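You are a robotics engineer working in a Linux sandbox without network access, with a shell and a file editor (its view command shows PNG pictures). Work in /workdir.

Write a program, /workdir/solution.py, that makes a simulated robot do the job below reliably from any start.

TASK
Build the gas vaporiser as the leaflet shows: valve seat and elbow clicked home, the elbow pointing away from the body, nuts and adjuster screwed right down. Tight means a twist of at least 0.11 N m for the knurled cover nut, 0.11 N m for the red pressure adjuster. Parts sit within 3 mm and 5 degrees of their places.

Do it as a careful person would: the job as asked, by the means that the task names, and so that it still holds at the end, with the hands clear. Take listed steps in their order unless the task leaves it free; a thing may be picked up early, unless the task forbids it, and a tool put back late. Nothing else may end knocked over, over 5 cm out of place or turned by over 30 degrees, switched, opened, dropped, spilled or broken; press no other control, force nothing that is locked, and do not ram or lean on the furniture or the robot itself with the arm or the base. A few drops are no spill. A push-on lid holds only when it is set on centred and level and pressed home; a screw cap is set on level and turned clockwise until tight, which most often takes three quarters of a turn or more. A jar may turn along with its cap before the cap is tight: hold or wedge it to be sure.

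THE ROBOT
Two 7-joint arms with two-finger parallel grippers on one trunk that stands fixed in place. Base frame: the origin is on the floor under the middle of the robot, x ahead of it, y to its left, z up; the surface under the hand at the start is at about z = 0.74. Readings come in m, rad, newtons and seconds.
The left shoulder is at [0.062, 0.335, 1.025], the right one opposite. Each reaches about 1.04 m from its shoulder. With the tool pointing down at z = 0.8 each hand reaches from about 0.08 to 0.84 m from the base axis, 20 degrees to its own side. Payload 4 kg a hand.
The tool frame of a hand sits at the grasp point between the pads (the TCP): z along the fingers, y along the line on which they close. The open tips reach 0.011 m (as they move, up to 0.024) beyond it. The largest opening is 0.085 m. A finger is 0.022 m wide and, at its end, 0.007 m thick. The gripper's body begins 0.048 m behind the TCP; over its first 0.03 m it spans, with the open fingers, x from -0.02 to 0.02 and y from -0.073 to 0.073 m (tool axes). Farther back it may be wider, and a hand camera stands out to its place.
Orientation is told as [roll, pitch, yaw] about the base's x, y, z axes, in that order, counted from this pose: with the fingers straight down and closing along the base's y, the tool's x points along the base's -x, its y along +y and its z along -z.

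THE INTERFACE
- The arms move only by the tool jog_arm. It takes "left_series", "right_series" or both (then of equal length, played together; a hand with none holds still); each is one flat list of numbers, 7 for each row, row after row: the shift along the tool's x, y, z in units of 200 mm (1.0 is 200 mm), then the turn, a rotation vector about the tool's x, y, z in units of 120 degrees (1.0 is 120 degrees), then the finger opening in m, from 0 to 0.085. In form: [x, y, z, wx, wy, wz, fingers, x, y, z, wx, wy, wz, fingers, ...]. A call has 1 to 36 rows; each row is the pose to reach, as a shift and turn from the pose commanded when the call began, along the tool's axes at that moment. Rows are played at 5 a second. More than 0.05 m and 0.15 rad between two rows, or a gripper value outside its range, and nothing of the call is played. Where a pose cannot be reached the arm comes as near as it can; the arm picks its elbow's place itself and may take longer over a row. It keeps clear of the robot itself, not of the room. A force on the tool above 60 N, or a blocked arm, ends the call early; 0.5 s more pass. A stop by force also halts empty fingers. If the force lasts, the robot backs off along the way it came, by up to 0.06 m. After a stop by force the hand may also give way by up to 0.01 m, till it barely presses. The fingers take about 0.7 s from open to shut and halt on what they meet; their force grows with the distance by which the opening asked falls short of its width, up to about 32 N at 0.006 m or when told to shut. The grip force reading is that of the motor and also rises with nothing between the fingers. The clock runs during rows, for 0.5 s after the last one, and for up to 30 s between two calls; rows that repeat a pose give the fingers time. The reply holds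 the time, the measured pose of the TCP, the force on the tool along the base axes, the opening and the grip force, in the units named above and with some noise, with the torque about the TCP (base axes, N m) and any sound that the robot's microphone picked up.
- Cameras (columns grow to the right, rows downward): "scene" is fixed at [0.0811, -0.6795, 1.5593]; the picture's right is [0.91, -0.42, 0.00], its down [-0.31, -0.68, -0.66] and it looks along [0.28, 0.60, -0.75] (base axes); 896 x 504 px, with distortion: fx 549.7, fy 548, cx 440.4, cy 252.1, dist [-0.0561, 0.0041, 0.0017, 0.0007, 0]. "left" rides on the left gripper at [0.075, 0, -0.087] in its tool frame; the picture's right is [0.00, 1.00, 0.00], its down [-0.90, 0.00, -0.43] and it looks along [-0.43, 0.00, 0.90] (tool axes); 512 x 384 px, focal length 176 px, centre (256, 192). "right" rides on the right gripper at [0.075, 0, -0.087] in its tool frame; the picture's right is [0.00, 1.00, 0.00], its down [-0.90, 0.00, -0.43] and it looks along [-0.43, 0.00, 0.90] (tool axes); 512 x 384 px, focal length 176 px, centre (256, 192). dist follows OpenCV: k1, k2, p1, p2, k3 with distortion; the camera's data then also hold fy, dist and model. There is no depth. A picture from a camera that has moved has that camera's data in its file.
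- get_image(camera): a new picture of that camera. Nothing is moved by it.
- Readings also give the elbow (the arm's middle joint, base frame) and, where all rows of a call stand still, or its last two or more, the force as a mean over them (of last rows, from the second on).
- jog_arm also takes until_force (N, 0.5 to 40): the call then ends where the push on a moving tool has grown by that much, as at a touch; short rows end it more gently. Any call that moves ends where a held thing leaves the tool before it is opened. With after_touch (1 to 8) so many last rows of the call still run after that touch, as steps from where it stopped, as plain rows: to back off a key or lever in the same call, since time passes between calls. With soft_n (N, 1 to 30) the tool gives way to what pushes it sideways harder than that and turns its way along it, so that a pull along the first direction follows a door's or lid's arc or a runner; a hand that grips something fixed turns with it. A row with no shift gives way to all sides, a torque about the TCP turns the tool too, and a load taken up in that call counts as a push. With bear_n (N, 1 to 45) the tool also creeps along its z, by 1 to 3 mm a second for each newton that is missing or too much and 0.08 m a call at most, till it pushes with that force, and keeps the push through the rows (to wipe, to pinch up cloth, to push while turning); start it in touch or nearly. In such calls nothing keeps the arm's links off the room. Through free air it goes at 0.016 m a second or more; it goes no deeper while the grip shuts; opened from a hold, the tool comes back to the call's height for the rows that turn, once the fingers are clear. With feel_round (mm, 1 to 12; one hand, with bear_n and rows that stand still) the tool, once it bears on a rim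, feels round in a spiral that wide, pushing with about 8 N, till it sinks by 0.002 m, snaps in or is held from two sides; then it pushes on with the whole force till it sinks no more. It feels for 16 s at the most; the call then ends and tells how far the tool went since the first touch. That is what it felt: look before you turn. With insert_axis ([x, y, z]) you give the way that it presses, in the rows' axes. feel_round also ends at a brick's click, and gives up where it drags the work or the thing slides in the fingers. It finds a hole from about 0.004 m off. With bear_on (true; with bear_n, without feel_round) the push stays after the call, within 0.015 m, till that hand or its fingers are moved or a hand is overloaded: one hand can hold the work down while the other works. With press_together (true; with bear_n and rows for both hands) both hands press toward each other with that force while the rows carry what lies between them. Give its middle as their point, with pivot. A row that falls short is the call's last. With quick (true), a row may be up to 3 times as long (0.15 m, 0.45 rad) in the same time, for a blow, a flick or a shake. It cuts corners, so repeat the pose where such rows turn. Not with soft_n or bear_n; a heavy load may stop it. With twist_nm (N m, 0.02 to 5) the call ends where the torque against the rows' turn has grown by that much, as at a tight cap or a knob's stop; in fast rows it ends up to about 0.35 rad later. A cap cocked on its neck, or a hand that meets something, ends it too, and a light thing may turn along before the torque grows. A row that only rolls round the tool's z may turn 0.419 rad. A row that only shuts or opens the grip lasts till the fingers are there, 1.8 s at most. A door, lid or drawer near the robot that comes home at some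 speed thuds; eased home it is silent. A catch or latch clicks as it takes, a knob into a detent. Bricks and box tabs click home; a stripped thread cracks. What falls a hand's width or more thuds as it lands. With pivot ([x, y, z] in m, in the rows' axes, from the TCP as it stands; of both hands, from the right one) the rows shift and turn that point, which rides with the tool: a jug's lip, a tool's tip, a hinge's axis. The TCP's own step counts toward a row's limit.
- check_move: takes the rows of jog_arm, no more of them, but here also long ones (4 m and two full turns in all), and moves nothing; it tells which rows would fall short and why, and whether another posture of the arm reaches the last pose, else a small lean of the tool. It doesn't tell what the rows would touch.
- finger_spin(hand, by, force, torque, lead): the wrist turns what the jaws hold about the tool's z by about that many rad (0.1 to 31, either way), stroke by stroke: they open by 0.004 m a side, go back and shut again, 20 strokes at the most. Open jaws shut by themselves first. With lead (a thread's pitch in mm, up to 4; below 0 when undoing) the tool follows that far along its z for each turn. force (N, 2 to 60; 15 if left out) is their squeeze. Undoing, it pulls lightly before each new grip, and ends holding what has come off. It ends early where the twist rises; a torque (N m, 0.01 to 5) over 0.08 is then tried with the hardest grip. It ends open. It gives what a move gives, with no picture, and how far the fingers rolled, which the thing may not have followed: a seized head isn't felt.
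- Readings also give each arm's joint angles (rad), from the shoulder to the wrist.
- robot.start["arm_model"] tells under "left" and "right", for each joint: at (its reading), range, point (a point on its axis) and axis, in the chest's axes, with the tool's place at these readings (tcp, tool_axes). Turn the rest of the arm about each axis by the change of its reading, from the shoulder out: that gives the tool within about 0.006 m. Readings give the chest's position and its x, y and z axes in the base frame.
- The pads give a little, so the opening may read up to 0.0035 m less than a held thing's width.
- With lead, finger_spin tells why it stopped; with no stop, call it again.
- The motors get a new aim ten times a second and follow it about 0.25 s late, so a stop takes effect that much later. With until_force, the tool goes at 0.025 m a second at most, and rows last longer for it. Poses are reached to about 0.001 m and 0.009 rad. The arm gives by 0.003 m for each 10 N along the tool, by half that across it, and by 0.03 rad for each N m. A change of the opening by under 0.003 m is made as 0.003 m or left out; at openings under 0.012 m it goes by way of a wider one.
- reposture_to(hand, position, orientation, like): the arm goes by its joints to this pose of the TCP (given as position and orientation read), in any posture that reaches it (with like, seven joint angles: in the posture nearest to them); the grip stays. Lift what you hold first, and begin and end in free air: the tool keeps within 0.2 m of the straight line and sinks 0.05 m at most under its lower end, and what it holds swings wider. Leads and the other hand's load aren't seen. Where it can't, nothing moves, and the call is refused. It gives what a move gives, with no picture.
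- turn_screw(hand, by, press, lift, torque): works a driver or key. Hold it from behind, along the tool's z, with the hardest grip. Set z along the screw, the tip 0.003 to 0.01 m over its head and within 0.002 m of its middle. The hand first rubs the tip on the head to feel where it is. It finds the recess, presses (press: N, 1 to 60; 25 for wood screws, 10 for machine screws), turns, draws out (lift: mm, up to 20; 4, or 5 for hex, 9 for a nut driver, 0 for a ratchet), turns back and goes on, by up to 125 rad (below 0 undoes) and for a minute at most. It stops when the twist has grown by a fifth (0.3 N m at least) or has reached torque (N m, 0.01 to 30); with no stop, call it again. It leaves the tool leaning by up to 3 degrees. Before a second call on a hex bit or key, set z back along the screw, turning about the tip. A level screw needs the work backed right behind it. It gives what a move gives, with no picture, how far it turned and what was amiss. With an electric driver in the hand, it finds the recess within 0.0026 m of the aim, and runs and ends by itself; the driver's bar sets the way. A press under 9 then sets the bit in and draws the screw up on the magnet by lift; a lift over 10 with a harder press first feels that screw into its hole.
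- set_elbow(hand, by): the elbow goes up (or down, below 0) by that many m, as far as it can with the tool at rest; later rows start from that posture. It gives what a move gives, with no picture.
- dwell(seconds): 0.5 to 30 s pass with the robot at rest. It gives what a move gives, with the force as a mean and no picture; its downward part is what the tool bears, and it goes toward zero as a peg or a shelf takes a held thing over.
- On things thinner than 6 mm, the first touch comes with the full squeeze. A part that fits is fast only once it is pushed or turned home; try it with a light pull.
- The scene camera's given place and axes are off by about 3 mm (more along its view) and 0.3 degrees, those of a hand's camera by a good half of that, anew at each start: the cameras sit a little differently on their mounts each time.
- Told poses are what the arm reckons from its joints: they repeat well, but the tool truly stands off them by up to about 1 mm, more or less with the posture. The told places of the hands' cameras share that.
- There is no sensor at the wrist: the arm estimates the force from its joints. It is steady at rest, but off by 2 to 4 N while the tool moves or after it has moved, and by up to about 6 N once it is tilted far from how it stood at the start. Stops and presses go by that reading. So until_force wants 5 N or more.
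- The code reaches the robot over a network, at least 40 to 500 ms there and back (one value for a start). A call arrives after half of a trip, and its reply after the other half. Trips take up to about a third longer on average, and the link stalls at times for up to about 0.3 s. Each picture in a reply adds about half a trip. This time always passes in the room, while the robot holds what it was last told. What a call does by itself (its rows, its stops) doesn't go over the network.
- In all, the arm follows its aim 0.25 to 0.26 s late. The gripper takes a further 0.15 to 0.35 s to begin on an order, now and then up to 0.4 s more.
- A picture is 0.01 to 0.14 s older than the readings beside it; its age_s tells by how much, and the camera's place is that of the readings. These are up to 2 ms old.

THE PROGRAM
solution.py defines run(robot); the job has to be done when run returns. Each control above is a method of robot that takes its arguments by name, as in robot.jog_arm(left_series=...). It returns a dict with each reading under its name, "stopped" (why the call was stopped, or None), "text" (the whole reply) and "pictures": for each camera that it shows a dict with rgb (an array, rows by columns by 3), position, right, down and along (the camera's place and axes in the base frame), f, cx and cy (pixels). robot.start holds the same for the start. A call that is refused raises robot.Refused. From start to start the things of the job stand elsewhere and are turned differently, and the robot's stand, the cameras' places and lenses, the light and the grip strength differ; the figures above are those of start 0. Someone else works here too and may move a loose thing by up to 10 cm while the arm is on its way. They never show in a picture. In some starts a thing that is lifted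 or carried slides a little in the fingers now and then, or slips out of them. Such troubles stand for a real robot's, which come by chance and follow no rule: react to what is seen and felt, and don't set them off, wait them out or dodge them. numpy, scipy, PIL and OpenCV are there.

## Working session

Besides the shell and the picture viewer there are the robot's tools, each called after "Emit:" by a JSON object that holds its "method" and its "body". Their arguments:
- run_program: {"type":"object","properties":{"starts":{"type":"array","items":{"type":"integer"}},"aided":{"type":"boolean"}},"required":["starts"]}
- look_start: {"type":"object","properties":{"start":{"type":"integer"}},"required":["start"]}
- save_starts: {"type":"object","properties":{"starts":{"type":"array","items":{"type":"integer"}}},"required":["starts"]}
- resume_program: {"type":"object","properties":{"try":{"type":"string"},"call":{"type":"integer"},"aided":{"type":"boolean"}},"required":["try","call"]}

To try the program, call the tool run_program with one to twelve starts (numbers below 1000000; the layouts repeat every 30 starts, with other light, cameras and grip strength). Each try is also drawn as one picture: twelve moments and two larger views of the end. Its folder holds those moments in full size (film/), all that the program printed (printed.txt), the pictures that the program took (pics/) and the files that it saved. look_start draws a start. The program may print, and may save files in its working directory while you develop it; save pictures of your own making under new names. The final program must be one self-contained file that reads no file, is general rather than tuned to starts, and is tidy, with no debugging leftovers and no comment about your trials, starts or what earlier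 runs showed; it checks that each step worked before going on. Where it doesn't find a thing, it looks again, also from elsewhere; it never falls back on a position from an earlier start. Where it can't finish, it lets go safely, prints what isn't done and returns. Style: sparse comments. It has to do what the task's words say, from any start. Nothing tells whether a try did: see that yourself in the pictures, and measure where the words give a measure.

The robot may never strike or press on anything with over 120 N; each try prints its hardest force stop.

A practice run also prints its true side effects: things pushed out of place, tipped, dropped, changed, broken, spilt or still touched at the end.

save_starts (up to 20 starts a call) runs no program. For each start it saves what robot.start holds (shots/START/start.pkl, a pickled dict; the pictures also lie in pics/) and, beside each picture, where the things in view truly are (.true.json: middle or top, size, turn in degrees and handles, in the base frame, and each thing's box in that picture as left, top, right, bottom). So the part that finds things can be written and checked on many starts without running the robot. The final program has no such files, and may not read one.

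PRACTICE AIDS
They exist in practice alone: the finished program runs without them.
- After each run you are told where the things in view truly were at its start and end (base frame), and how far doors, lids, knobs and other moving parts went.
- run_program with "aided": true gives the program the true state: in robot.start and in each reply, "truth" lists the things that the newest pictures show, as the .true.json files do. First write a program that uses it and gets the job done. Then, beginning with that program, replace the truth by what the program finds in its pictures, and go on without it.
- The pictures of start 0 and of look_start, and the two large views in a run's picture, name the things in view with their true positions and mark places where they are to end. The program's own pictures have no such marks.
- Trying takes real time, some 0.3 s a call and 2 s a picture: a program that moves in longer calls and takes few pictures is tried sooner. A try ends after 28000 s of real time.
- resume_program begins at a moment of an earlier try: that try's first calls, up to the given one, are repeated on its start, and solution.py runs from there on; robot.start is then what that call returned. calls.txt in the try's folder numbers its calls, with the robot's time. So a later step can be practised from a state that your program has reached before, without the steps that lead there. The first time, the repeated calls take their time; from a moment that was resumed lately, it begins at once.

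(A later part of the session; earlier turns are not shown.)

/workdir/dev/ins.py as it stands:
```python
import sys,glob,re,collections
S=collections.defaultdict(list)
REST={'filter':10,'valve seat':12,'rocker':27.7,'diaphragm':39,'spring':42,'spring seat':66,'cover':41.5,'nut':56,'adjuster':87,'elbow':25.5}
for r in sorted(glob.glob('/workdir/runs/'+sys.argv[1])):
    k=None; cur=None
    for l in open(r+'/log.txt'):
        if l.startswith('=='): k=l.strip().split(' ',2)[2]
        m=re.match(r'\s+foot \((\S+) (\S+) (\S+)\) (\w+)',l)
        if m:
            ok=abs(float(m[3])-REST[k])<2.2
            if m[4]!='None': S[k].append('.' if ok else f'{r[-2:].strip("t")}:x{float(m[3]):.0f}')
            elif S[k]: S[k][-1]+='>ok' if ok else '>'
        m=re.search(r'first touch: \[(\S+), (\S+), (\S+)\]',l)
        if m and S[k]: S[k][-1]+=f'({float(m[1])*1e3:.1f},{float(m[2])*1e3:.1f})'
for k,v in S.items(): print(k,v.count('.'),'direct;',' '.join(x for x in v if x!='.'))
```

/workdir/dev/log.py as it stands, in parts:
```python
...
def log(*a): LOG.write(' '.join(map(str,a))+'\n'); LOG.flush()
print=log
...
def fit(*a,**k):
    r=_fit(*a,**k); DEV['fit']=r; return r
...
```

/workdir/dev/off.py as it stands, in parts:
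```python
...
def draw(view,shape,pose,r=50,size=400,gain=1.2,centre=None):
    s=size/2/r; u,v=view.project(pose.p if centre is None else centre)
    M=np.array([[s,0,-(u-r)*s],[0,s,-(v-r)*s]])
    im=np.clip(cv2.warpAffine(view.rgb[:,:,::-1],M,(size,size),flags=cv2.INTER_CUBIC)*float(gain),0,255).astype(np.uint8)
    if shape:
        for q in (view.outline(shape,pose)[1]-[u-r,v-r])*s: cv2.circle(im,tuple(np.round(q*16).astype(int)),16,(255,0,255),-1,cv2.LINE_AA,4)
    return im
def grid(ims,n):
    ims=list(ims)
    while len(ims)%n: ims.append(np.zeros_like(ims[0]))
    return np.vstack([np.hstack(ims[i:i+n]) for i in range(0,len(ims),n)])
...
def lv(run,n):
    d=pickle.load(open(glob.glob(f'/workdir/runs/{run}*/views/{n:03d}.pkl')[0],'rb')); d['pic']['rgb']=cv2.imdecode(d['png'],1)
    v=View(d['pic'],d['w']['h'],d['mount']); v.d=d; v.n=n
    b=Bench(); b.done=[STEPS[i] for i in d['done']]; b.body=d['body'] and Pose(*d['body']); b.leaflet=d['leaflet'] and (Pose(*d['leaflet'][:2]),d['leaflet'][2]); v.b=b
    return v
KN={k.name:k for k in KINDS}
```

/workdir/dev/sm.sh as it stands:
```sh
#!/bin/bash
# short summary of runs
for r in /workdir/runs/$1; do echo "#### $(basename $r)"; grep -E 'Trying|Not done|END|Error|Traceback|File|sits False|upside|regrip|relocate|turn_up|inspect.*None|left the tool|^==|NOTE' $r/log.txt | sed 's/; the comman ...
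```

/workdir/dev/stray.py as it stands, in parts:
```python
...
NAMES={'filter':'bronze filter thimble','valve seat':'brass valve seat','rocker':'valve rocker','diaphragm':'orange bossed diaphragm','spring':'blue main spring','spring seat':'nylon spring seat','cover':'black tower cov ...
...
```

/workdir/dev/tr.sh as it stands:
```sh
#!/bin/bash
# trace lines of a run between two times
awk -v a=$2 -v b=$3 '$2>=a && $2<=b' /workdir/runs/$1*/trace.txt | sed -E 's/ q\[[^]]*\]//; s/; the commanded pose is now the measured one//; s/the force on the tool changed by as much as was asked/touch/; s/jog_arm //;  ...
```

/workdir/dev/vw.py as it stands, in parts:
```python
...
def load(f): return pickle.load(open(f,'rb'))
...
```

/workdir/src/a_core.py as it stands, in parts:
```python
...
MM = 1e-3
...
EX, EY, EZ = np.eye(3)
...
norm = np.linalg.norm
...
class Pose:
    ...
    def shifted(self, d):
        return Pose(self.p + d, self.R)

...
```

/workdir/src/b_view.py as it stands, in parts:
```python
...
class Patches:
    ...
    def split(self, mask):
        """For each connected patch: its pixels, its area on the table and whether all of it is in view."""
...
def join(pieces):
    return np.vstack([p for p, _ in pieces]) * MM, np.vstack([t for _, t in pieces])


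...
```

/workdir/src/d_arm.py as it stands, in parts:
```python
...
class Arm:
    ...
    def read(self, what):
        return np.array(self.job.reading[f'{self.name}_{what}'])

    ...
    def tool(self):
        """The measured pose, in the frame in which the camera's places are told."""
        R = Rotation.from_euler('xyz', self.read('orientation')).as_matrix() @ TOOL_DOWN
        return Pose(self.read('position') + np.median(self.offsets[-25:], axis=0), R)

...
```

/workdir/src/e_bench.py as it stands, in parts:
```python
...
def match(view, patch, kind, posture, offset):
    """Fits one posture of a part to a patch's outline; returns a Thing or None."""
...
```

```bash
cd /workdir; bash dev/sm.sh '020*' 12 120 | grep -v turn_up; python dev/ins.py '020*'
```

```text
#### 020_start10
== 1526.8 elbow
  relocate
END 1653.1 done 13 real 1510
#### 020_start11
== 87.7 filter
      111.7 jog_arm   stopped in row 3 (left hand): the held thing left the tool
  sits False v19 d(-3.1 -0.2) 0.0 s0.80 truth (13.1 34.8) foot 18 tilt 0 yaw -148
  NOTE fell_in False
Trying again: the filter slipped out of the fingers
== 116.3 filter
  NOTE stray filter v21 None truth(12.8 35.1 29.0) tilt0
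  inspect left None v27 for filter lying [ 0.335 -0.01 ] s0.43 v26 err(-251.5 15.3) tilt0
  NOTE stray filter v28 None truth(13.6 34.1 29.0) tilt0
  inspect right None v34 for filter lying [ 0.217 -0.005] s0.36 v33 err(-370.1 19.7) tilt0
  NOTE stray filter v35 None truth(13.6 34.1 29.0) tilt0
  NOTE stray filter v60 None truth(13.0 35.1 29.0) tilt0
...
Not done: nut, nut, nut, adjuster, elbow (the nut is caught)
END 1939.0 done 8 real 1726
#### 020_start12
== 823.6 nut
Trying again: the nut has slid in the fingers
== 851.8 nut
  upside_down False
== 1096.5 nut
  inspect right None v66 for nut lying [0.239 0.016] s0.45 v35 err(-187.3 21.2) tilt0
  NOTE stray nut v67 None truth(-49.1 -44.7 56.0) tilt0
  upside_down False
== 1536.5 elbow
END 1629.4 done 13 real 1510
#### 020_start13
== 1001.2 nut
      1020.1 jog_arm   stopped in row 5 (right hand): the held thing left the tool
  NOTE fell_in False
Trying again: the nut slipped out of the fingers
== 1021.3 nut
  upside_down False
== 1408.0 elbow
  relocate
END 1513.6 done 13 real 1452
#### 020_start14
== 89.5 filter
  relocate
Trying again: the fingers missed the filter
== 107.3 filter
  inspect left None v16 for filter upright [0.706 0.186] s0.73 v15 err(-90.9 1.6) tilt0
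  relocate
  NOTE retrieve
== 285.5 spring
  inspect left None v39 for spring lying [0.33  0.078] s0.47 v24 err(-14.5 1.1) tilt0
== 864.8 nut
Trying again: the left arm does not reach its pose
== 1545.7 elbow
END 1645.2 done 13 real 1527
#### 020_start15
== 89.8 filter
  inspect right None v15 for filter lying [ 0.539 -0.196] s0.36 v3
== 331.4 cover
      349.4 jog_arm   heard: thud / stopped in row 3 (right hand): the held thing left the tool
  NOTE fell_in False
Trying again: the cover slipped out of the fingers
== 349.4 cover
  NOTE stray cover v49 s0.81 at(154.5 78.7 26.1) tilt1 truth(153.7 78.8 24.0) tilt0
  NOTE stray cover v52 s0.82 at(154.3 78.7 25.4) tilt1 truth(153.5 78.5 24.0) tilt0
  NOTE retrieve
Trying again: the fingers missed the cover
== 391.2 cover
...
Not done: nut, nut, nut, nut, adjuster, elbow (the nut is caught)
END 1138.4 done 7 real 1086
#### 020_start16
== 1417.0 elbow
      1438.4 jog_arm   stopped in row 1 (right hand): the held thing left the tool
Trying again: the elbow slipped out of the fingers
== 1441.0 elbow
END 1526.1 done 13 real 1469
#### 020_start17
== 980.0 nut
  regrip
Trying again: the nut does not come down tight
== 1035.8 nut
  regrip
== 1425.3 elbow
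  regrip
Trying again: the elbow did not click
== 1534.1 elbow
END 1590.6 done 13 real 1478
#### 020_start18
== 83.5 filter
Trying again: the fingers missed the filter
== 97.2 filter
  inspect left None v16 for filter upright [0.331 0.174] s0.88 v15 err(-3.7 -70.3) tilt0
== 1416.3 elbow
  regrip
Trying again: the elbow did not click
== 1524.5 elbow
END 1574.5 done 13 real 1527
#### 020_start19
== 1521.6 elbow
END 1623.2 done 13 real 1507
#### 020_start4
== 1447.4 elbow
END 1543.5 done 13 real 1461
#### 020_start6
== 281.0 valve seat
      296.1 jog_arm   stopped in row 2 (left hand): the held thing left the tool
  NOTE fell_in False
Trying again: the valve seat slipped out of the fingers
== 297.4 valve seat
  upside_down False
== 473.8 cover
  relocate
== 1676.9 elbow
      1702.6 jog_arm   stopped in row 1 (right hand): the held thing left the tool
Trying again: the elbow slipped out of the fingers
== 1705.2 elbow
END 1766.8 done 13 real 1615
filter 10 direct; 14:x16>ok 15:x16>ok
valve seat 8 direct; 10:x16>ok 13:x15>ok 15:x17>(0.1,0.4)>ok 4:x16>ok
rocker 12 direct; 
diaphragm 8 direct; 10:x42>(-0.5,1.1)>ok 11:x43>(-0.2,0.1)> 11:x43> 11:x43> 11:x43> 11:x42>ok .>ok .>ok
spring 11 direct; 14:x54>ok
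spring seat 12 direct; 
cover 11 direct; 13:x44>(-0.7,-0.2)>ok 15:x58>(-1.8,-1.5)> 15:x58> 15:x58> 15:x58> 15:x45> 15:x59> 15:x59> 15:x58> 15:x58> 15:x59> 15:x59> 15:x58> 15:x59> 15:x58> 15:x59> 15:x58> 15:x58> 15:x58> 15:x58>
nut 43 direct; 
adjuster 10 direct; 
elbow 7 direct; 12:x36>(-0.9,-0.8)>ok 17:x35>ok 17:x36>(-1.9,-1.2)>ok 18:x36>(-2.1,-0.5)>ok 4:x36>(-0.8,-0.6)>ok
```

```bash
cd /workdir; bash dev/sm.sh '020_start11' 70 140 | awk 'NR>14' | uniq | head -60
```

```text
== 440.7 filter
  NOTE stray filter v85 s0.56 at(13.2 35.8 21.0) tilt5 truth(12.9 35.1 29.0) tilt0
  NOTE retrieve
Trying again: a finger came down on something
== 673.3 filter
  NOTE stray filter v89 None truth(12.5 36.1 29.0) tilt0
  inspect right None v94 for filter lying [ 0.483 -0.064] s0.23 v93 err(-104.3 -38.8) tilt0
  NOTE stray filter v95 s0.63 at(14.5 27.0 21.4) tilt35 truth(12.7 36.1 29.0) tilt0
  NOTE stray filter v98 None truth(12.5 36.2 29.0) tilt0
  NOTE retrieve
Trying again: the filter is caught
== 775.5 filter
  NOTE stray filter v102 s0.82 at(10.7 24.2 24.5) tilt47 truth(10.2 24.3 24.0) tilt50
  NOTE retrieve
Trying again: the filter is caught
== 811.1 filter
  NOTE stray filter v106 s0.76 at(12.2 24.9 24.8) tilt132 truth(11.6 25.1 25.0) tilt52
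  NOTE retrieve
  turn_up
== 1117.7 spring
  relocate
== 1463.9 nut
Trying again: there is nothing between the jaws to turn
== 1643.1 nut
  regrip
Trying again: the nut is not in its place
      1649.2 jog_arm   stopped in row 3 (right hand): the held thing left the tool
== 1649.2 nut
  NOTE stray nut v162 s0.81 at(-46.3 -46.8 58.0) tilt8 truth(-46.1 -46.5 58.0) tilt0
  NOTE retrieve
Trying again: the nut is caught
== 1684.7 nut
  NOTE stray nut v166 s0.86 at(-46.5 -46.4 57.5) tilt4 truth(-46.3 -47.6 58.0) tilt0
  NOTE retrieve
Trying again: the nut is caught
== 1717.8 nut
  NOTE stray nut v170 s0.82 at(-46.4 -46.6 58.0) tilt8 truth(-46.0 -45.7 58.0) tilt0
  NOTE retrieve
Trying again: the nut is caught
== 1756.5 nut
  NOTE stray nut v174 s0.84 at(-46.4 -46.8 57.3) tilt5 truth(-46.4 -47.2 58.0) tilt0
  NOTE retrieve
Trying again: the nut is caught
== 1793.7 nut
  NOTE stray nut v178 s0.82 at(-46.3 -46.9 57.7) tilt8 truth(-46.8 -46.2 58.0) tilt0
  NOTE retrieve
Trying again: the nut is caught
== 1830.3 nut
  NOTE stray nut v182 s0.84 at(-46.1 -46.4 57.7) tilt5 truth(-45.9 -47.5 58.0) tilt0
  NOTE retrieve
Trying again: the nut is caught
== 1863.2 nut
  NOTE stray nut v186 s0.80 at(-46.6 -46.4 57.5) tilt8 truth(-46.2 -46.2 58.0) tilt0
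  NOTE retrieve
Trying again: the nut is caught
== 1899.1 nut
  NOTE stray nut v190 s0.84 at(-46.9 -46.2 57.8) tilt10 truth(-45.7 -47.0 58.0) tilt0
...
Not done: nut, nut, nut, adjuster, elbow (the nut is caught)
END 1939.0 done 8 real 1726
```

```bash
cd /workdir; bash dev/sm.sh '020_start15' 50 140 | awk 'NR>8' | uniq | head -45
```

```text
  NOTE stray cover v49 s0.81 at(154.5 78.7 26.1) tilt1 truth(153.7 78.8 24.0) tilt0
  NOTE stray cover v52 s0.82 at(154.3 78.7 25.4) tilt1 truth(153.5 78.5 24.0) tilt0
  NOTE retrieve
Trying again: the fingers missed the cover
== 391.2 cover
Trying again: the cover does not go in
== 699.7 nut
Trying again: there is nothing between the jaws to turn
== 901.7 nut
  regrip
Trying again: there is nothing between the jaws to turn
== 914.4 nut
  regrip
      923.2 jog_arm   stopped in row 1 (right hand): the held thing left the tool
Trying again: the nut is not in its place
== 924.5 nut
  NOTE stray nut v79 s0.85 at(45.0 45.3 56.7) tilt4 truth(44.2 44.3 57.0) tilt0
  NOTE retrieve
Trying again: the nut is caught
== 953.2 nut
  NOTE stray nut v83 s0.84 at(44.8 45.3 57.1) tilt6 truth(44.6 45.2 57.0) tilt0
  NOTE retrieve
Trying again: the nut is caught
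== 982.3 nut
  NOTE stray nut v87 s0.64 at(44.5 45.8 58.9) tilt11 truth(44.9 45.0 57.0) tilt0
  NOTE retrieve
Trying again: the nut is caught
== 1012.7 nut
  NOTE stray nut v91 s0.84 at(45.3 45.6 56.6) tilt1 truth(44.1 45.7 57.0) tilt0
  NOTE retrieve
Trying again: the nut is caught
== 1047.4 nut
  NOTE stray nut v95 s0.84 at(44.8 45.5 57.1) tilt4 truth(43.5 45.1 57.0) tilt0
  NOTE retrieve
Trying again: the nut is caught
== 1077.0 nut
  NOTE stray nut v99 s0.83 at(45.1 45.2 57.1) tilt6 truth(44.6 44.9 57.0) tilt0
  NOTE retrieve
Trying again: the nut is caught
== 1105.1 nut
  NOTE stray nut v103 s0.84 at(44.8 45.3 57.0) tilt5 truth(44.6 45.2 57.0) tilt0
  NOTE retrieve
Trying again: the nut is caught
Not done: nut, nut, nut, nut, adjuster, elbow (the nut is caught)
END 1138.4 done 7 real 1086
```

```bash
cd /workdir; bash dev/tr.sh 020_start11 1478 1650 230 | cut -d' ' -f2,4- ; awk '/== 1463.9/,/== 1649.2/' runs/020_start11/log.txt | grep -v 'hand v\|body v' | cut -c1-170; echo; bash dev/tr.sh 020_start15 715 925 230 | cut -d' ' -f2,4-;  awk '/== 699.7/,/== 924.5/' runs/020_start15/log.txt | grep -v 'hand v\|body v' | cut -c1-170
```

```text
1478.3 right [0.4028,-0.1716,0.8258] [0.0,0.002,-2.885] F[0.6,0.9,-2.6] w0.0198 |  || inhand (-0.7 -0.8 21.8) tilt 0 z [0.798,0.811]
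1480.0 right [0.4893,-0.0711,0.8433] [0.001,0.0,-2.56] F[0.9,0.4,-2.5] w0.0198 |  || inhand (-0.2 -0.3 21.3) tilt 0 z [0.815,0.828]
1481.1 right [0.4896,-0.0711,0.8489] [0.002,-0.002,-2.562] F[0.4,0.1,-2.6] w0.0198 |  || inhand (-0.4 -0.5 21.9) tilt 0 z [0.821,0.834]
1482.1 right [0.4895,-0.0166,0.8492] [0.003,-0.002,-2.562] F[-0.4,-0.5,-1.4] w0.0198 |  || inhand (-0.0 -0.8 21.2) tilt 0 z [0.821,0.834]
1483.8 {'until_force': 7} right [0.4895,-0.0161,0.8318] [0.002,0.0,-2.562] F[0.5,0.8,-2.1] w0.0198 |  || inhand (-0.4 -0.4 21.8) tilt 0 z [0.804,0.817]
1485.0 right [0.4897,-0.0158,0.8278] [0.002,0.0,-2.562] F[0.8,0.2,-2.1] w0.0198 |  || inhand (-0.1 -1.1 21.8) tilt 0 z [0.8,0.813]
1486.3 right [0.4888,-0.0164,0.8281] [0.002,0.0,-2.562] F[-0.5,0.1,-1.0] w0.0198 |  || inhand (-0.5 -0.8 21.1) tilt 0 z [0.8,0.813]
1487.5 right [0.4895,-0.0159,0.8278] [0.002,0.0,-2.562] F[0.6,0.1,-2.1] w0.0198 |  || inhand (0.1 -1.1 21.8) tilt 0 z [0.8,0.813]
1490.0 {'until_force': 7} right [0.4887,-0.0166,0.8241] [0.002,-0.002,-2.562] F[0.4,0.3,-0.4] w0.0198 | stopped in row 9 (right hand): touch; the commanded pose now lies on the row's line,as far along as the tool got || in
1538.5 finger_spin {'hand': 'right','by': 12.566370614359172,'force': 20,'torque': 0.08,'lead': 1.0} right [0.4885,-0.017,0.8239] [0.0,-0.009,0.585] F[0.6,0.4,-2.0] w0.0307 | fingers rolled: 12.566 / strokes: 5
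1597.1 finger_spin {'hand': 'right','by': 12.566370614359172,'force': 20,'torque': 0.08,'lead': 1.0} right [0.4886,-0.0169,0.8243] [-0.011,-0.011,0.58] F[-0.7,0.9,-0.9] w0.0307 | fingers rolled: 12.566 / strokes: 5
1641.9 finger_spin {'hand': 'right','by': 12.566370614359172,'force': 20,'torque': 0.08,'lead': 1.0} right [0.488,-0.0172,0.8269] [-0.005,0.009,-2.911] F[0.5,0.5,-0.7] w0.0 | fingers rolled: 6.632 / strokes: 3 / stopped: t
1643.1 right [0.4881,-0.0167,0.8769] [-0.005,0.009,-2.911] F[1.1,0.2,-2.0] w0.0 | 
1644.6 right [0.4906,-0.0709,0.8434] [0.002,0.0,-2.559] F[-0.1,1.9,-2.2] w0.0 | 
1645.9 right [0.4894,-0.0167,0.8336] [0.003,-0.002,-2.561] F[1.0,0.3,-1.4] w0.0259 | 
1647.0 {'until_force': 8} right [0.4886,-0.0173,0.8241] [0.002,0.0,-2.561] F[0.8,0.3,-1.6] w0.0259 | 
1648.2 right [0.4894,-0.0169,0.8267] [0.002,0.003,-2.566] F[-0.4,1.2,3.1] w0.0 | 
1649.2 right [0.489,-0.0172,0.8596] [0.002,0.003,-2.566] F[0.1,0.5,-1.8] w0.0 | stopped in row 3 (right hand): the held thing left the tool
== 1463.9 nut
  inspect right nut upright [ 0.402 -0.171] s0.76 v156 err(0.0 -0.5) tilt0
    foot (-45.8 -46.8 55.8) True
      1538.5 finger_spin  0.08 fingers rolled: 12.566 / strokes: 5 | body -57 0.74 nut 127 0.794
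      1597.1 finger_spin  0.08 fingers rolled: 12.566 / strokes: 5 | body -57 0.74 nut 128 0.792
      1641.9 finger_spin  0.08 fingers rolled: 6.632 / strokes: 3 / stopped: the grip shut on nothing | body -57 0.74 nut 123 0.791
Trying again: there is nothing between the jaws to turn
== 1643.1 nut
  regrip
Trying again: the nut is not in its place
      1649.2 jog_arm   stopped in row 3 (right hand): the held thing left the tool; the commanded pose is now the measured one | 
== 1649.2 nut

715.6 right [0.4341,-0.0965,0.8816] [-0.003,0.002,2.867] F[0.6,0.9,-1.2] w0.0188 |  || inhand (-0.3 -0.4 22.6) tilt 1 z [0.853,0.866]
717.3 right [0.5522,-0.1639,0.8812] [-0.003,0.002,2.867] F[0.9,-0.1,-0.9] w0.0188 |  || inhand (-0.5 -0.7 22.2) tilt 1 z [0.852,0.866]
720.3 {'until_force': 7} right [0.5512,-0.1635,0.8322] [-0.002,0.0,2.866] F[-0.4,0.8,-0.3] w0.0188 |  || inhand (-0.3 -0.4 22.2) tilt 1 z [0.803,0.817]
721.6 right [0.5517,-0.1636,0.8288] [-0.004,0.001,2.867] F[-0.2,1.0,0.0] w0.0188 |  || inhand (-0.9 -0.3 22.8) tilt 1 z [0.8,0.813]
724.2 {'until_force': 7} right [0.5518,-0.1638,0.8247] [-0.002,0.0,2.867] F[0.7,0.2,0.3] w0.0188 | stopped in row 9 (right hand): touch; the commanded pose now lies on the row's line,as far along as the tool got || inhand 
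782.0 finger_spin {'hand': 'right','by': 12.566370614359172,'force': 20,'torque': 0.08,'lead': 1.0} right [0.5511,-0.1626,0.825] [0.009,0.0,2.869] F[-0.8,1.4,-0.8] w0.0284 | fingers rolled: 12.566 / strokes: 6
841.3 finger_spin {'hand': 'right','by': 12.566370614359172,'force': 20,'torque': 0.08,'lead': 1.0} right [0.5513,-0.1643,0.8249] [0.023,-0.007,2.866] F[-0.1,-0.4,-0.8] w0.0284 | fingers rolled: 12.566 / strokes: 6
900.5 finger_spin {'hand': 'right','by': 12.566370614359172,'force': 20,'torque': 0.08,'lead': 1.0} right [0.5511,-0.1651,0.8273] [0.014,-0.01,2.967] F[-1.4,0.5,1.5] w0.0 | fingers rolled: 9.913 / strokes: 5 / stopped: the
901.7 right [0.5507,-0.1655,0.8773] [0.014,-0.01,2.967] F[0.1,0.6,-1.7] w0.0 | 
903.5 right [0.433,-0.0955,0.8431] [-0.002,0.003,2.866] F[0.3,1.6,0.6] w0.0 | 
904.9 right [0.4333,-0.0963,0.8744] [-0.004,0.003,2.867] F[0.3,1.7,-0.5] w0.0 | 
906.6 right [0.551,-0.1659,0.8733] [-0.002,-0.001,2.848] F[-0.5,1.3,0.5] w0.026 | 
909.3 {'until_force': 8} right [0.5508,-0.1657,0.824] [0.0,-0.003,2.847] F[0.3,1.3,0.7] w0.026 | 
910.6 right [0.5511,-0.1657,0.8248] [-0.002,-0.003,2.848] F[0.1,1.2,1.3] w0.0184 | 
913.1 finger_spin {'hand': 'right','by': 12.566370614359172,'force': 20,'torque': 0.08,'lead': 1.0} right [0.553,-0.1656,0.8289] [0.002,0.0,2.848] F[0.5,0.5,-1.4] w0.0 | fingers rolled: 0.0 / strokes: 0 / stopped: the grip
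914.4 right [0.5529,-0.1662,0.8797] [0.0,0.002,2.848] F[-1.1,1.3,-0.8] w0.0 | 
916.1 right [0.4341,-0.0962,0.8432] [0.004,0.0,2.848] F[-1.0,0.6,0.5] w0.0 | 
917.5 right [0.4345,-0.0961,0.874] [0.0,0.002,2.848] F[1.0,0.2,-0.2] w0.0 | 
919.0 right [0.5514,-0.1657,0.8729] [0.0,-0.003,2.849] F[-1.6,1.8,-1.2] w0.026 | 
921.7 {'until_force': 8} right [0.5512,-0.1661,0.8249] [-0.005,0.003,2.847] F[0.2,0.7,-0.3] w0.026 | 
923.2 right [0.5516,-0.1662,0.8271] [-0.005,0.003,2.848] F[-1.1,0.8,1.9] w0.0 | stopped in row 1 (right hand): the held thing left the tool
924.5 right [0.552,-0.1661,0.8773] [-0.005,0.005,2.848] F[-1.0,1.6,-0.6] w0.0 | 
== 699.7 nut
  inspect right nut upright [ 0.398 -0.238] s0.74 v72 err(0.4 -0.9) tilt0
    foot (46.1 46.0 55.8) True
      782.0 finger_spin  0.08 fingers rolled: 12.566 / strokes: 6 | body -90 0.74 nut -173 0.794
      841.3 finger_spin  0.08 fingers rolled: 12.566 / strokes: 6 | body -91 0.74 nut -173 0.792
      900.5 finger_spin  0.08 fingers rolled: 9.913 / strokes: 5 / stopped: the grip shut on nothing | body -92 0.74 nut -34 0.79
Trying again: there is nothing between the jaws to turn
== 901.7 nut
  regrip
      913.1 finger_spin  0.08 fingers rolled: 0.0 / strokes: 0 / stopped: the grip shut on nothing | body -92 0.74 nut -39 0.79
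Trying again: there is nothing between the jaws to turn
== 914.4 nut
  regrip
      923.2 jog_arm   stopped in row 1 (right hand): the held thing left the tool; the commanded pose is now the measured one | 
Trying again: the nut is not in its place
== 924.5 nut
```

```bash
cd /workdir; awk '/== 980.0/,/== 1035.8/' runs/020_start17/log.txt | grep -v 'hand v\|body v' | cut -c1-170; for s in 17 18; do awk '/ elbow$/{f=1} f' runs/020_start$s/log.txt | grep -v 'hand v\|body v\|inspect\|turn_up\|set_down' | cut -c1-150; done;  bash dev/tr.sh 020_start18 1485 1512 170 | cut -d' ' -f2,4-; awk '/== 775.5/,/== 811.1/' runs/020_start11/log.txt | cut -c1-150
```

```text
== 980.0 nut
  inspect right nut upright [ 0.404 -0.259] s0.77 v62 err(0.2 -0.7) tilt0
    foot (45.7 -47.0 55.6) True
      1020.0 finger_spin  0.08 fingers rolled: 0.14 / strokes: 2 / stopped: TWIST | body 8 0.74 nut 140 0.796
  regrip
Trying again: the nut does not come down tight
== 1035.8 nut
== 1425.3 elbow
    foot (81.8 -0.4 35.4) True
    foot (81.8 -0.2 25.2) None
  sits True v78 d(-0.1 -0.2) -0.3 s0.66 truth (94.0 0.6) foot 25 tilt 0 yaw -1
  regrip
Trying again: the elbow did not click
== 1534.1 elbow
    foot (81.7 -0.6 35.6) True
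    foot (82.1 -0.1 36.3) None
      1573.1 jog_arm 9  the right tool went since the first touch: [-0.0019, -0.0012, -0.0109] / stopped in row 8 (right hand): it sank and bears agai
    foot (81.2 -0.7 25.3) None
  sits True v85 d(-0.9 -0.6) 0.4 s0.65 truth (92.7 0.2) foot 25 tilt 0 yaw 0
      1581.7 jog_arm 32  heard: snap | 
END 1590.6 done 13 real 1478
== 1416.3 elbow
    foot (81.3 -0.6 36.0) True
    foot (81.3 -0.7 36.0) None
      1489.9 jog_arm 9  the right tool went since the first touch: [-0.0021, -0.0005, -0.0104] / stopped in row 8 (right hand): it sank and bears agai
    foot (82.2 -2.0 25.4) None
  sits True v78 d(-2.3 -0.2) 1.2 s0.66 truth (93.9 -3.1) foot 25 tilt 0 yaw 1
  regrip
Trying again: the elbow did not click
== 1524.5 elbow
    foot (81.9 -0.4 25.8) True
  sits True v85 d(0.1 0.1) -0.8 s0.86 truth (93.4 -0.7) foot 25 tilt 0 yaw -0
      1566.8 jog_arm 32  heard: snap | 
END 1574.5 done 13 real 1527
1485.2 {'bear_n': 9} right [0.4995,0.0166,0.8146] [0.007,-0.005,1.532] F[-1.6,-0.8,8.5] w0.026 |  || inhand (11.7 -0.1 22.5) tilt 1 z [0.776,0.808]
1489.9 {'bear_n': 9,'feel_round': 2} right [0.4972,0.0159,0.804] [-0.018,-0.004,1.525] F[2.0,0.2,3.0] w0.026 | the right tool went since the first touch: [-0.00
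1491.1 right [0.4974,0.0157,0.8031] [-0.018,-0.004,1.525] F[2.4,0.6,2.9] w0.0316 | 
1492.2 right [0.4975,0.0155,0.8439] [-0.018,-0.004,1.527] F[1.7,0.6,1.0] w0.0316 | 
1493.7 right [0.5,0.0162,0.8248] [-0.005,-0.002,1.525] F[0.4,-0.9,3.0] w0.0 | 
1494.4 right [0.5001,0.0163,0.825] [-0.005,-0.002,1.525] F[0.3,-0.9,3.0] w0.0 | 
1495.8 {'until_force': 6} right [0.5005,0.0168,0.8213] [0.0,0.002,1.525] F[-0.7,-1.2,7.9] w0.0 | 
1497.0 right [0.5001,0.0162,0.8581] [0.0,0.004,1.525] F[1.7,-0.1,0.4] w0.0 | 
1497.8 right [0.4999,0.0162,0.882] [0.0,0.004,1.525] F[1.2,-0.3,0.7] w0.0 | 
1499.5 right [0.5066,0.1731,0.8443] [0.004,-0.004,1.525] F[1.5,0.0,1.3] w0.0 | 
1500.7 right [0.5075,0.1723,0.8821] [0.002,-0.004,1.525] F[0.9,-1.6,-0.3] w0.0 | 
1502.1 right [0.4961,0.0155,0.8816] [-0.016,-0.007,1.518] F[2.0,0.5,2.5] w0.0319 | 
1505.9 {'until_force': 8} right [0.4965,0.015,0.8038] [-0.014,-0.002,1.519] F[1.7,1.0,2.6] w0.0319 | 
1507.1 right [0.4966,0.0151,0.804] [-0.014,-0.004,1.519] F[2.5,1.5,1.8] w0.026 | 
1508.8 {'until_force': 6} right [0.4968,0.0153,0.8088] [-0.014,-0.004,1.519] F[2.2,1.0,-0.2] w0.026 | 
1509.6 right [0.4966,0.0151,0.8044] [-0.016,-0.004,1.517] F[2.7,0.3,1.1] w0.026 | 
1510.4 right [0.4955,0.0154,0.8213] [-0.016,-0.004,1.519] F[2.4,-0.2,0.9] w0.026 | 
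1511.5 right [0.4956,0.0154,0.8655] [-0.017,-0.003,1.517] F[0.3,0.7,-0.8] w0.026 | 
== 775.5 filter
    body v102 d(2.4 -1.2 -0.0) 1.0 s0.90
  NOTE stray filter v102 s0.82 at(10.7 24.2 24.5) tilt47 truth(10.2 24.3 24.0) tilt50
  NOTE retrieve
Trying again: the filter is caught
== 811.1 filter
```

```bash
cd /workdir; bash dev/tr.sh 020_start15 378 392 190 | cut -d' ' -f2,4-; awk '/== 391.2/,/== 699/' runs/020_start15/log.txt | grep -v '^    foot\|jog_arm' | cut -c1-130 | head -30;  awk '/== 864.8/,/finger_spin/' runs/020_start14/log.txt | cut -c1-130 | head; bash dev/tr.sh 020_start14 864 880 150 | cut -d' ' -f2,4- | head -12
```

```text
386.2 right [0.5963,-0.265,0.8333] [-0.002,0.002,-2.091] F[-1.8,1.0,-1.2] w0.0524 | 
388.2 {'until_force': 8} right [0.5959,-0.2645,0.7982] [0.0,0.002,-2.093] F[0.9,1.4,0.7] w0.0524 | 
389.9 right [0.596,-0.2646,0.7986] [0.0,0.002,-2.093] F[0.8,1.5,0.6] w0.0 | 
391.2 right [0.5956,-0.2642,0.8489] [0.0,-0.003,-2.093] F[-0.7,1.5,-0.7] w0.0 | 
== 391.2 cover
    body v56 d(-0.6 0.2 0.4) -0.1 s0.93
    body v57 d(0.0 0.1 0.3) -0.0 s0.93
  sits True v57 d(0.4 0.4) 0.0 s0.95 truth (-1.3 0.1) foot 66 tilt 0 yaw -177
  inspect right cover upright [ 0.629 -0.311] s0.83 v58 err(0.3 -0.3) tilt0
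    hand v59 (-0.4 0.0 51.5) d(-0.0 -0.2) s0.70
    body v60 d(0.4 0.1 0.6) 0.0 s0.95
    hand v60 (-0.4 -0.2 51.5) d(0.6 -0.2) s0.55
    hand v61 (-0.4 -0.2 51.5) d(0.6 -0.1) s0.55
    body v62 d(-0.1 -1.7 0.4) -2.6 s0.95
    hand v62 (-0.4 -0.2 51.5) d(1.2 0.3) s0.57
    hand v63 (-0.4 -0.2 51.5) d(-0.1 0.3) s0.47
    body v64 d(0.1 0.4 0.3) -2.2 s0.94
    hand v64 (-0.4 -0.2 51.5) d(0.8 0.8) s0.54
    hand v65 (-0.4 -0.2 51.5) d(0.7 0.6) s0.49
Trying again: the cover does not go in
  set_down
== 669.0 cover
  inspect right cover upright [0.649 0.025] s0.77 v67 err(1.0 -0.6) tilt0
    hand v68 (0.3 0.0 51.8) d(-0.1 0.2) s0.71
    body v69 d(-0.1 0.2 0.5) -0.0 s0.96
    hand v69 (0.3 0.2 51.8) d(0.2 -0.1) s0.72
    hand v70 (0.3 0.2 51.8) d(0.1 -0.1) s0.69
    body v71 d(0.7 -0.1 0.4) -0.2 s0.90
  sits True v71 d(-0.0 -0.1) 0.4 s0.74 truth (-0.5 -1.0) foot 41 tilt 0 yaw 1
== 699.7 nut
== 864.8 nut
  inspect left the left arm does not reach its pose v62 for nut upright [ 0.293 -0.326] s0.80 v50 err(-0.2 0.1) tilt0
Trying again: the left arm does not reach its pose
== 880.2 nut
  inspect right nut upright [ 0.37  -0.371] s0.78 v63 err(0.1 0.2) tilt0
    hand v64 (-0.4 0.0 27.9) d(-0.5 -0.0) s0.86
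    body v65 d(-1.9 0.6 0.8) -0.3 s0.88
    hand v65 (-0.4 -0.0 27.9) d(-0.5 0.0) s0.87
    hand v66 (-0.4 -0.0 27.9) d(-0.6 0.1) s0.89
    foot (-45.9 46.1 56.4) True
864.8 left [0.4042,0.1065,0.8556] [0.004,-0.009,-0.588] F[0.3,0.7,-1.7] w0.0285 | 
868.4 left [0.325,-0.0709,0.8417] [-0.003,-0.01,-1.964] F[-0.8,-0.5,-1.2] w0.0363 | 
869.5 left [0.3254,-0.0704,0.8417] [0.0,-0.007,-1.962] F[-0.7,-0.6,-1.2] w0.0363 | 
870.4 left [0.3242,-0.0706,0.8415] [0.0,-0.007,-1.963] F[-0.5,-0.6,-1.5] w0.0363 | 
871.4 left [0.3233,-0.0704,0.8416] [0.0,-0.007,-1.962] F[-0.5,-0.4,-1.2] w0.0363 | 
872.8 left [0.323,-0.0711,0.8919] [0.003,-0.005,-1.967] F[0.8,-0.1,-1.9] w0.0363 | 
874.0 left [0.321,-0.0699,0.9306] [0.01,-0.002,-1.958] F[1.0,-0.7,-0.8] w0.0363 | 
874.9 left [0.3199,-0.0695,0.9493] [0.01,-0.002,-1.958] F[0.7,-0.9,0.5] w0.0363 | 
```

```bash
cd /workdir; awk '$2>=864 && $2<=872' runs/020_start14/trace.txt | cut -d' ' -f2,6- | cut -c1-220; python - <<'EOF'
import pickle,glob
d=pickle.load(open(sorted(glob.glob('/workdir/shots/*/start.pkl'))[0],'rb'))
print(d['arm_model']['left']['range'])
EOF
awk '$2>=405 && $2<=470' runs/020_start15/trace.txt | grep -o '^[0-9]* [0-9.]*\|inhand.*' | paste - - | awk 'NR%2' | head -14
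cat > /tmp/v.py <<'EOF'
exec(open('/workdir/dev/off.py').read())
ims=[]
for r in sorted(glob.glob('/workdir/runs/020*')):
    run=r.split('/')[-1]
    for f in sorted(glob.glob(r+'/views/*.pkl')):
        d=pickle.load(open(f,'rb'))
        if len(d['done'])==7 and 'find_body' in d['by']:
            v=lv(run+'/../'+run,int(f[-7:-4])); ims.append(draw(v,None,None,r=45,size=160,centre=v.b.body@(0,0,0.085))); break
cv2.imwrite('/workdir/v/a.png',grid(ims,6))
EOF
python /tmp/v.py
```

```text
864.8 left [0.4042, 0.1065, 0.8556] [0.004, -0.009, -0.588] F[0.3, 0.7, -1.7] w0.0285 q[-0.1, 0.7, -1.0, 1.9, 0.8, 1.0, 2.4] | 
868.4 left [0.325, -0.0709, 0.8417] [-0.003, -0.01, -1.964] F[-0.8, -0.5, -1.2] w0.0363 q[0.4, 1.6, -2.1, 1.7, 1.6, 2.0, 3.1] | 
869.5 left [0.3254, -0.0704, 0.8417] [0.0, -0.007, -1.962] F[-0.7, -0.6, -1.2] w0.0363 q[0.4, 1.6, -2.1, 1.7, 1.6, 2.0, 3.1] | 
870.4 left [0.3242, -0.0706, 0.8415] [0.0, -0.007, -1.963] F[-0.5, -0.6, -1.5] w0.0363 q[0.4, 1.6, -2.1, 1.7, 1.6, 2.0, 3.1] | 
871.4 left [0.3233, -0.0704, 0.8416] [0.0, -0.007, -1.962] F[-0.5, -0.4, -1.2] w0.0363 q[0.4, 1.6, -2.0, 1.7, 1.6, 2.0, 3.1] | 
[[-3.05433, 3.05433], [-2.19911, 2.19911], [-3.05433, 3.05433], [0.03491, 2.53073], [-3.05433, 3.05433], [-2.04204, 2.04204], [-3.05433, 3.05433]]
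222 406.3	223 407.4
inhand (0.1 -0.9 27.9) tilt 0 z [0.837, 0.885]	226 411.7
inhand (-0.5 -0.6 31.5) tilt 0 z [0.833, 0.882]	229 414.1
inhand (-0.2 -0.2 31.8) tilt 0 z [0.799, 0.849]	232 417.8
inhand (-0.9 -0.5 31.6) tilt 0 z [0.795, 0.844]	234 420.4
inhand (-0.4 -0.8 31.3) tilt 0 z [0.794, 0.843]	236 424.9
inhand (-0.0 -0.8 31.4) tilt 0 z [0.781, 0.83]	238 433.8
inhand (-0.3 -0.7 31.5) tilt 0 z [0.833, 0.882]	240 436.6
inhand (-0.4 -0.9 31.9) tilt 1 z [0.833, 0.884]	243 439.1
inhand (-0.7 -0.1 31.6) tilt 1 z [0.798, 0.85]	246 442.9
inhand (-0.1 -0.1 32.0) tilt 1 z [0.794, 0.846]	248 445.5
inhand (-0.9 -0.1 31.5) tilt 1 z [0.794, 0.846]	250 448.1
inhand (-1.0 -0.4 31.1) tilt 0 z [0.794, 0.843]	252 452.4
inhand (-1.2 -0.1 32.0) tilt 0 z [0.794, 0.843]	254 454.4
```

View /workdir/v/a.png

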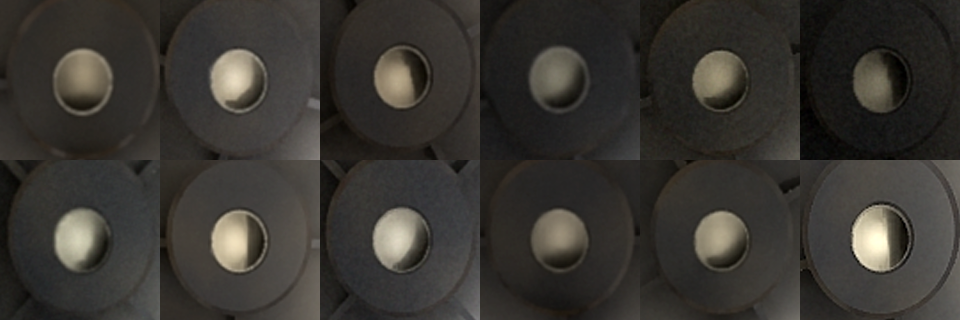

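```bash
cd /workdir; cat > /tmp/h.py <<'EOF'
exec(open('/workdir/dev/stray.py').read())
import collections
R=collections.defaultdict(list)
for r in sorted(glob.glob('/workdir/runs/0[12][790]*')):
    run=r.split('/')[-1]
    if run[:3] not in ('017','019','020'): continue
    for l in open(r+'/log.txt'):
        m=re.match(r'\s+hand v(\d+) ',l)
        if not m: continue
        v=lv(run+'/../'+run,int(m[1])); k,p,Rm=v.d['hold']; kind=KN[k]; p0=v.tool@Pose(p,Rm)
        T=[t for t in v.d['truth'] if t['name']==NAMES[k]]
        if not T: continue
        t=min(T,key=lambda t:norm(np.array(t['centre'])-p0.p))
        true=(p0.p[2]-t['foot_top_z'][0])/MM
        res=[]
        for dz in (0,-0.003,-0.006):
            pose,s=fit([v],kind.shape,p0.shifted(dz*EZ),[4e-4,1e-3,2e-3,0,0,0.02*bool(kind.period)],(2,2,1.5,1.5))
            res.append((s,(p0.p[2]-pose.p[2])/MM))
        s,dz=max(res)
        R[k].append((true,dz,s,run,v.n))
for k,v in R.items():
    a=np.array([x[:3] for x in v]); ok=np.abs(a[:,0])<1.6
    print(k,ok.sum(),'dz',np.percentile(a[ok,1],[0,2,50,98,100]).round(1),'score',np.percentile(a[ok,2],[0,50]).round(2),'| slid:',' '.join(f'{x[3][1:3]}_{x[3][9:]}v{x[4]}:{x[0]:.1f}/{x[1]:.1f}' for x in v if abs(x[0])>=1.6))
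EOF
python /tmp/h.py
```

```text
filter 74 dz [-0.3 -0.1  0.5  1.9  2.4] score [0.62 0.82] | slid: 
valve seat 73 dz [-1.5 -1.4  0.2  1.   1.1] score [0.63 0.77] | slid: 
rocker 65 dz [-0.   0.2  0.9  1.6  1.7] score [0.77 0.9 ] | slid: 19_7v26:20.7/5.4 19_8v27:4.1/1.3 19_8v28:3.5/1.2 20_6v49:2.6/0.7 20_6v50:2.4/0.7
diaphragm 68 dz [-0.   0.1  0.5  1.1  1.3] score [0.86 0.94] | slid: 20_11v130:3.4/4.4 20_11v131:4.5/4.3 20_11v132:3.9/2.8 20_11v133:4.3/3.0
spring 70 dz [-1.8 -1.6 -0.9  2.1  6. ] score [0.62 0.78] | slid: 17_3v38:3.6/1.7 17_3v39:3.9/1.8 17_3v40:3.7/1.7 17_3v41:3.3/1.7 17_3v42:3.2/1.6 17_3v43:3.4/1.6
spring seat 69 dz [-1.4 -0.6  0.2  1.   1.2] score [0.68 0.83] | slid: 
cover 67 dz [-1.  -0.9  0.6  1.3  1.4] score [0.61 0.7 ] | slid: 19_1v50:2.7/0.7 19_1v51:2.9/0.7 19_1v52:9.4/2.2 19_1v53:9.8/-0.8 19_3v48:3.6/4.6 19_3v49:2.1/3.1 19_3v50:7.1/7.8 19_3v51:8.4/8.2 19_3v52:7.7/7.8 20_13v47:3.3/2.3 20_13v48:3.3/3.5 20_15v60:4.0/5.0 20_15v61:4.3/5.1 20_15v62:4.5/3.7 20_15v63:5.6/3.4 20_15v64:3.9/5.0 20_15v65:4.3/4.9
nut 249 dz [-1.5 -0.9  0.3  1.3  1.6] score [0.61 0.83] | slid: 17_1v60:-1.9/-2.4 19_5v78:20.0/0.4 20_12v59:3.8/3.7
adjuster 59 dz [-0.4  0.7  1.4  2.3  2.3] score [0.57 0.74] | slid: 19_7v72:3.4/4.5 19_7v73:3.5/4.6 19_7v74:3.4/4.1 19_7v75:3.0/4.5 19_7v76:3.0/4.3
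elbow 88 dz [-1.2 -1.   0.1  1.9  2.1] score [0.54 0.7 ] | slid: 
```

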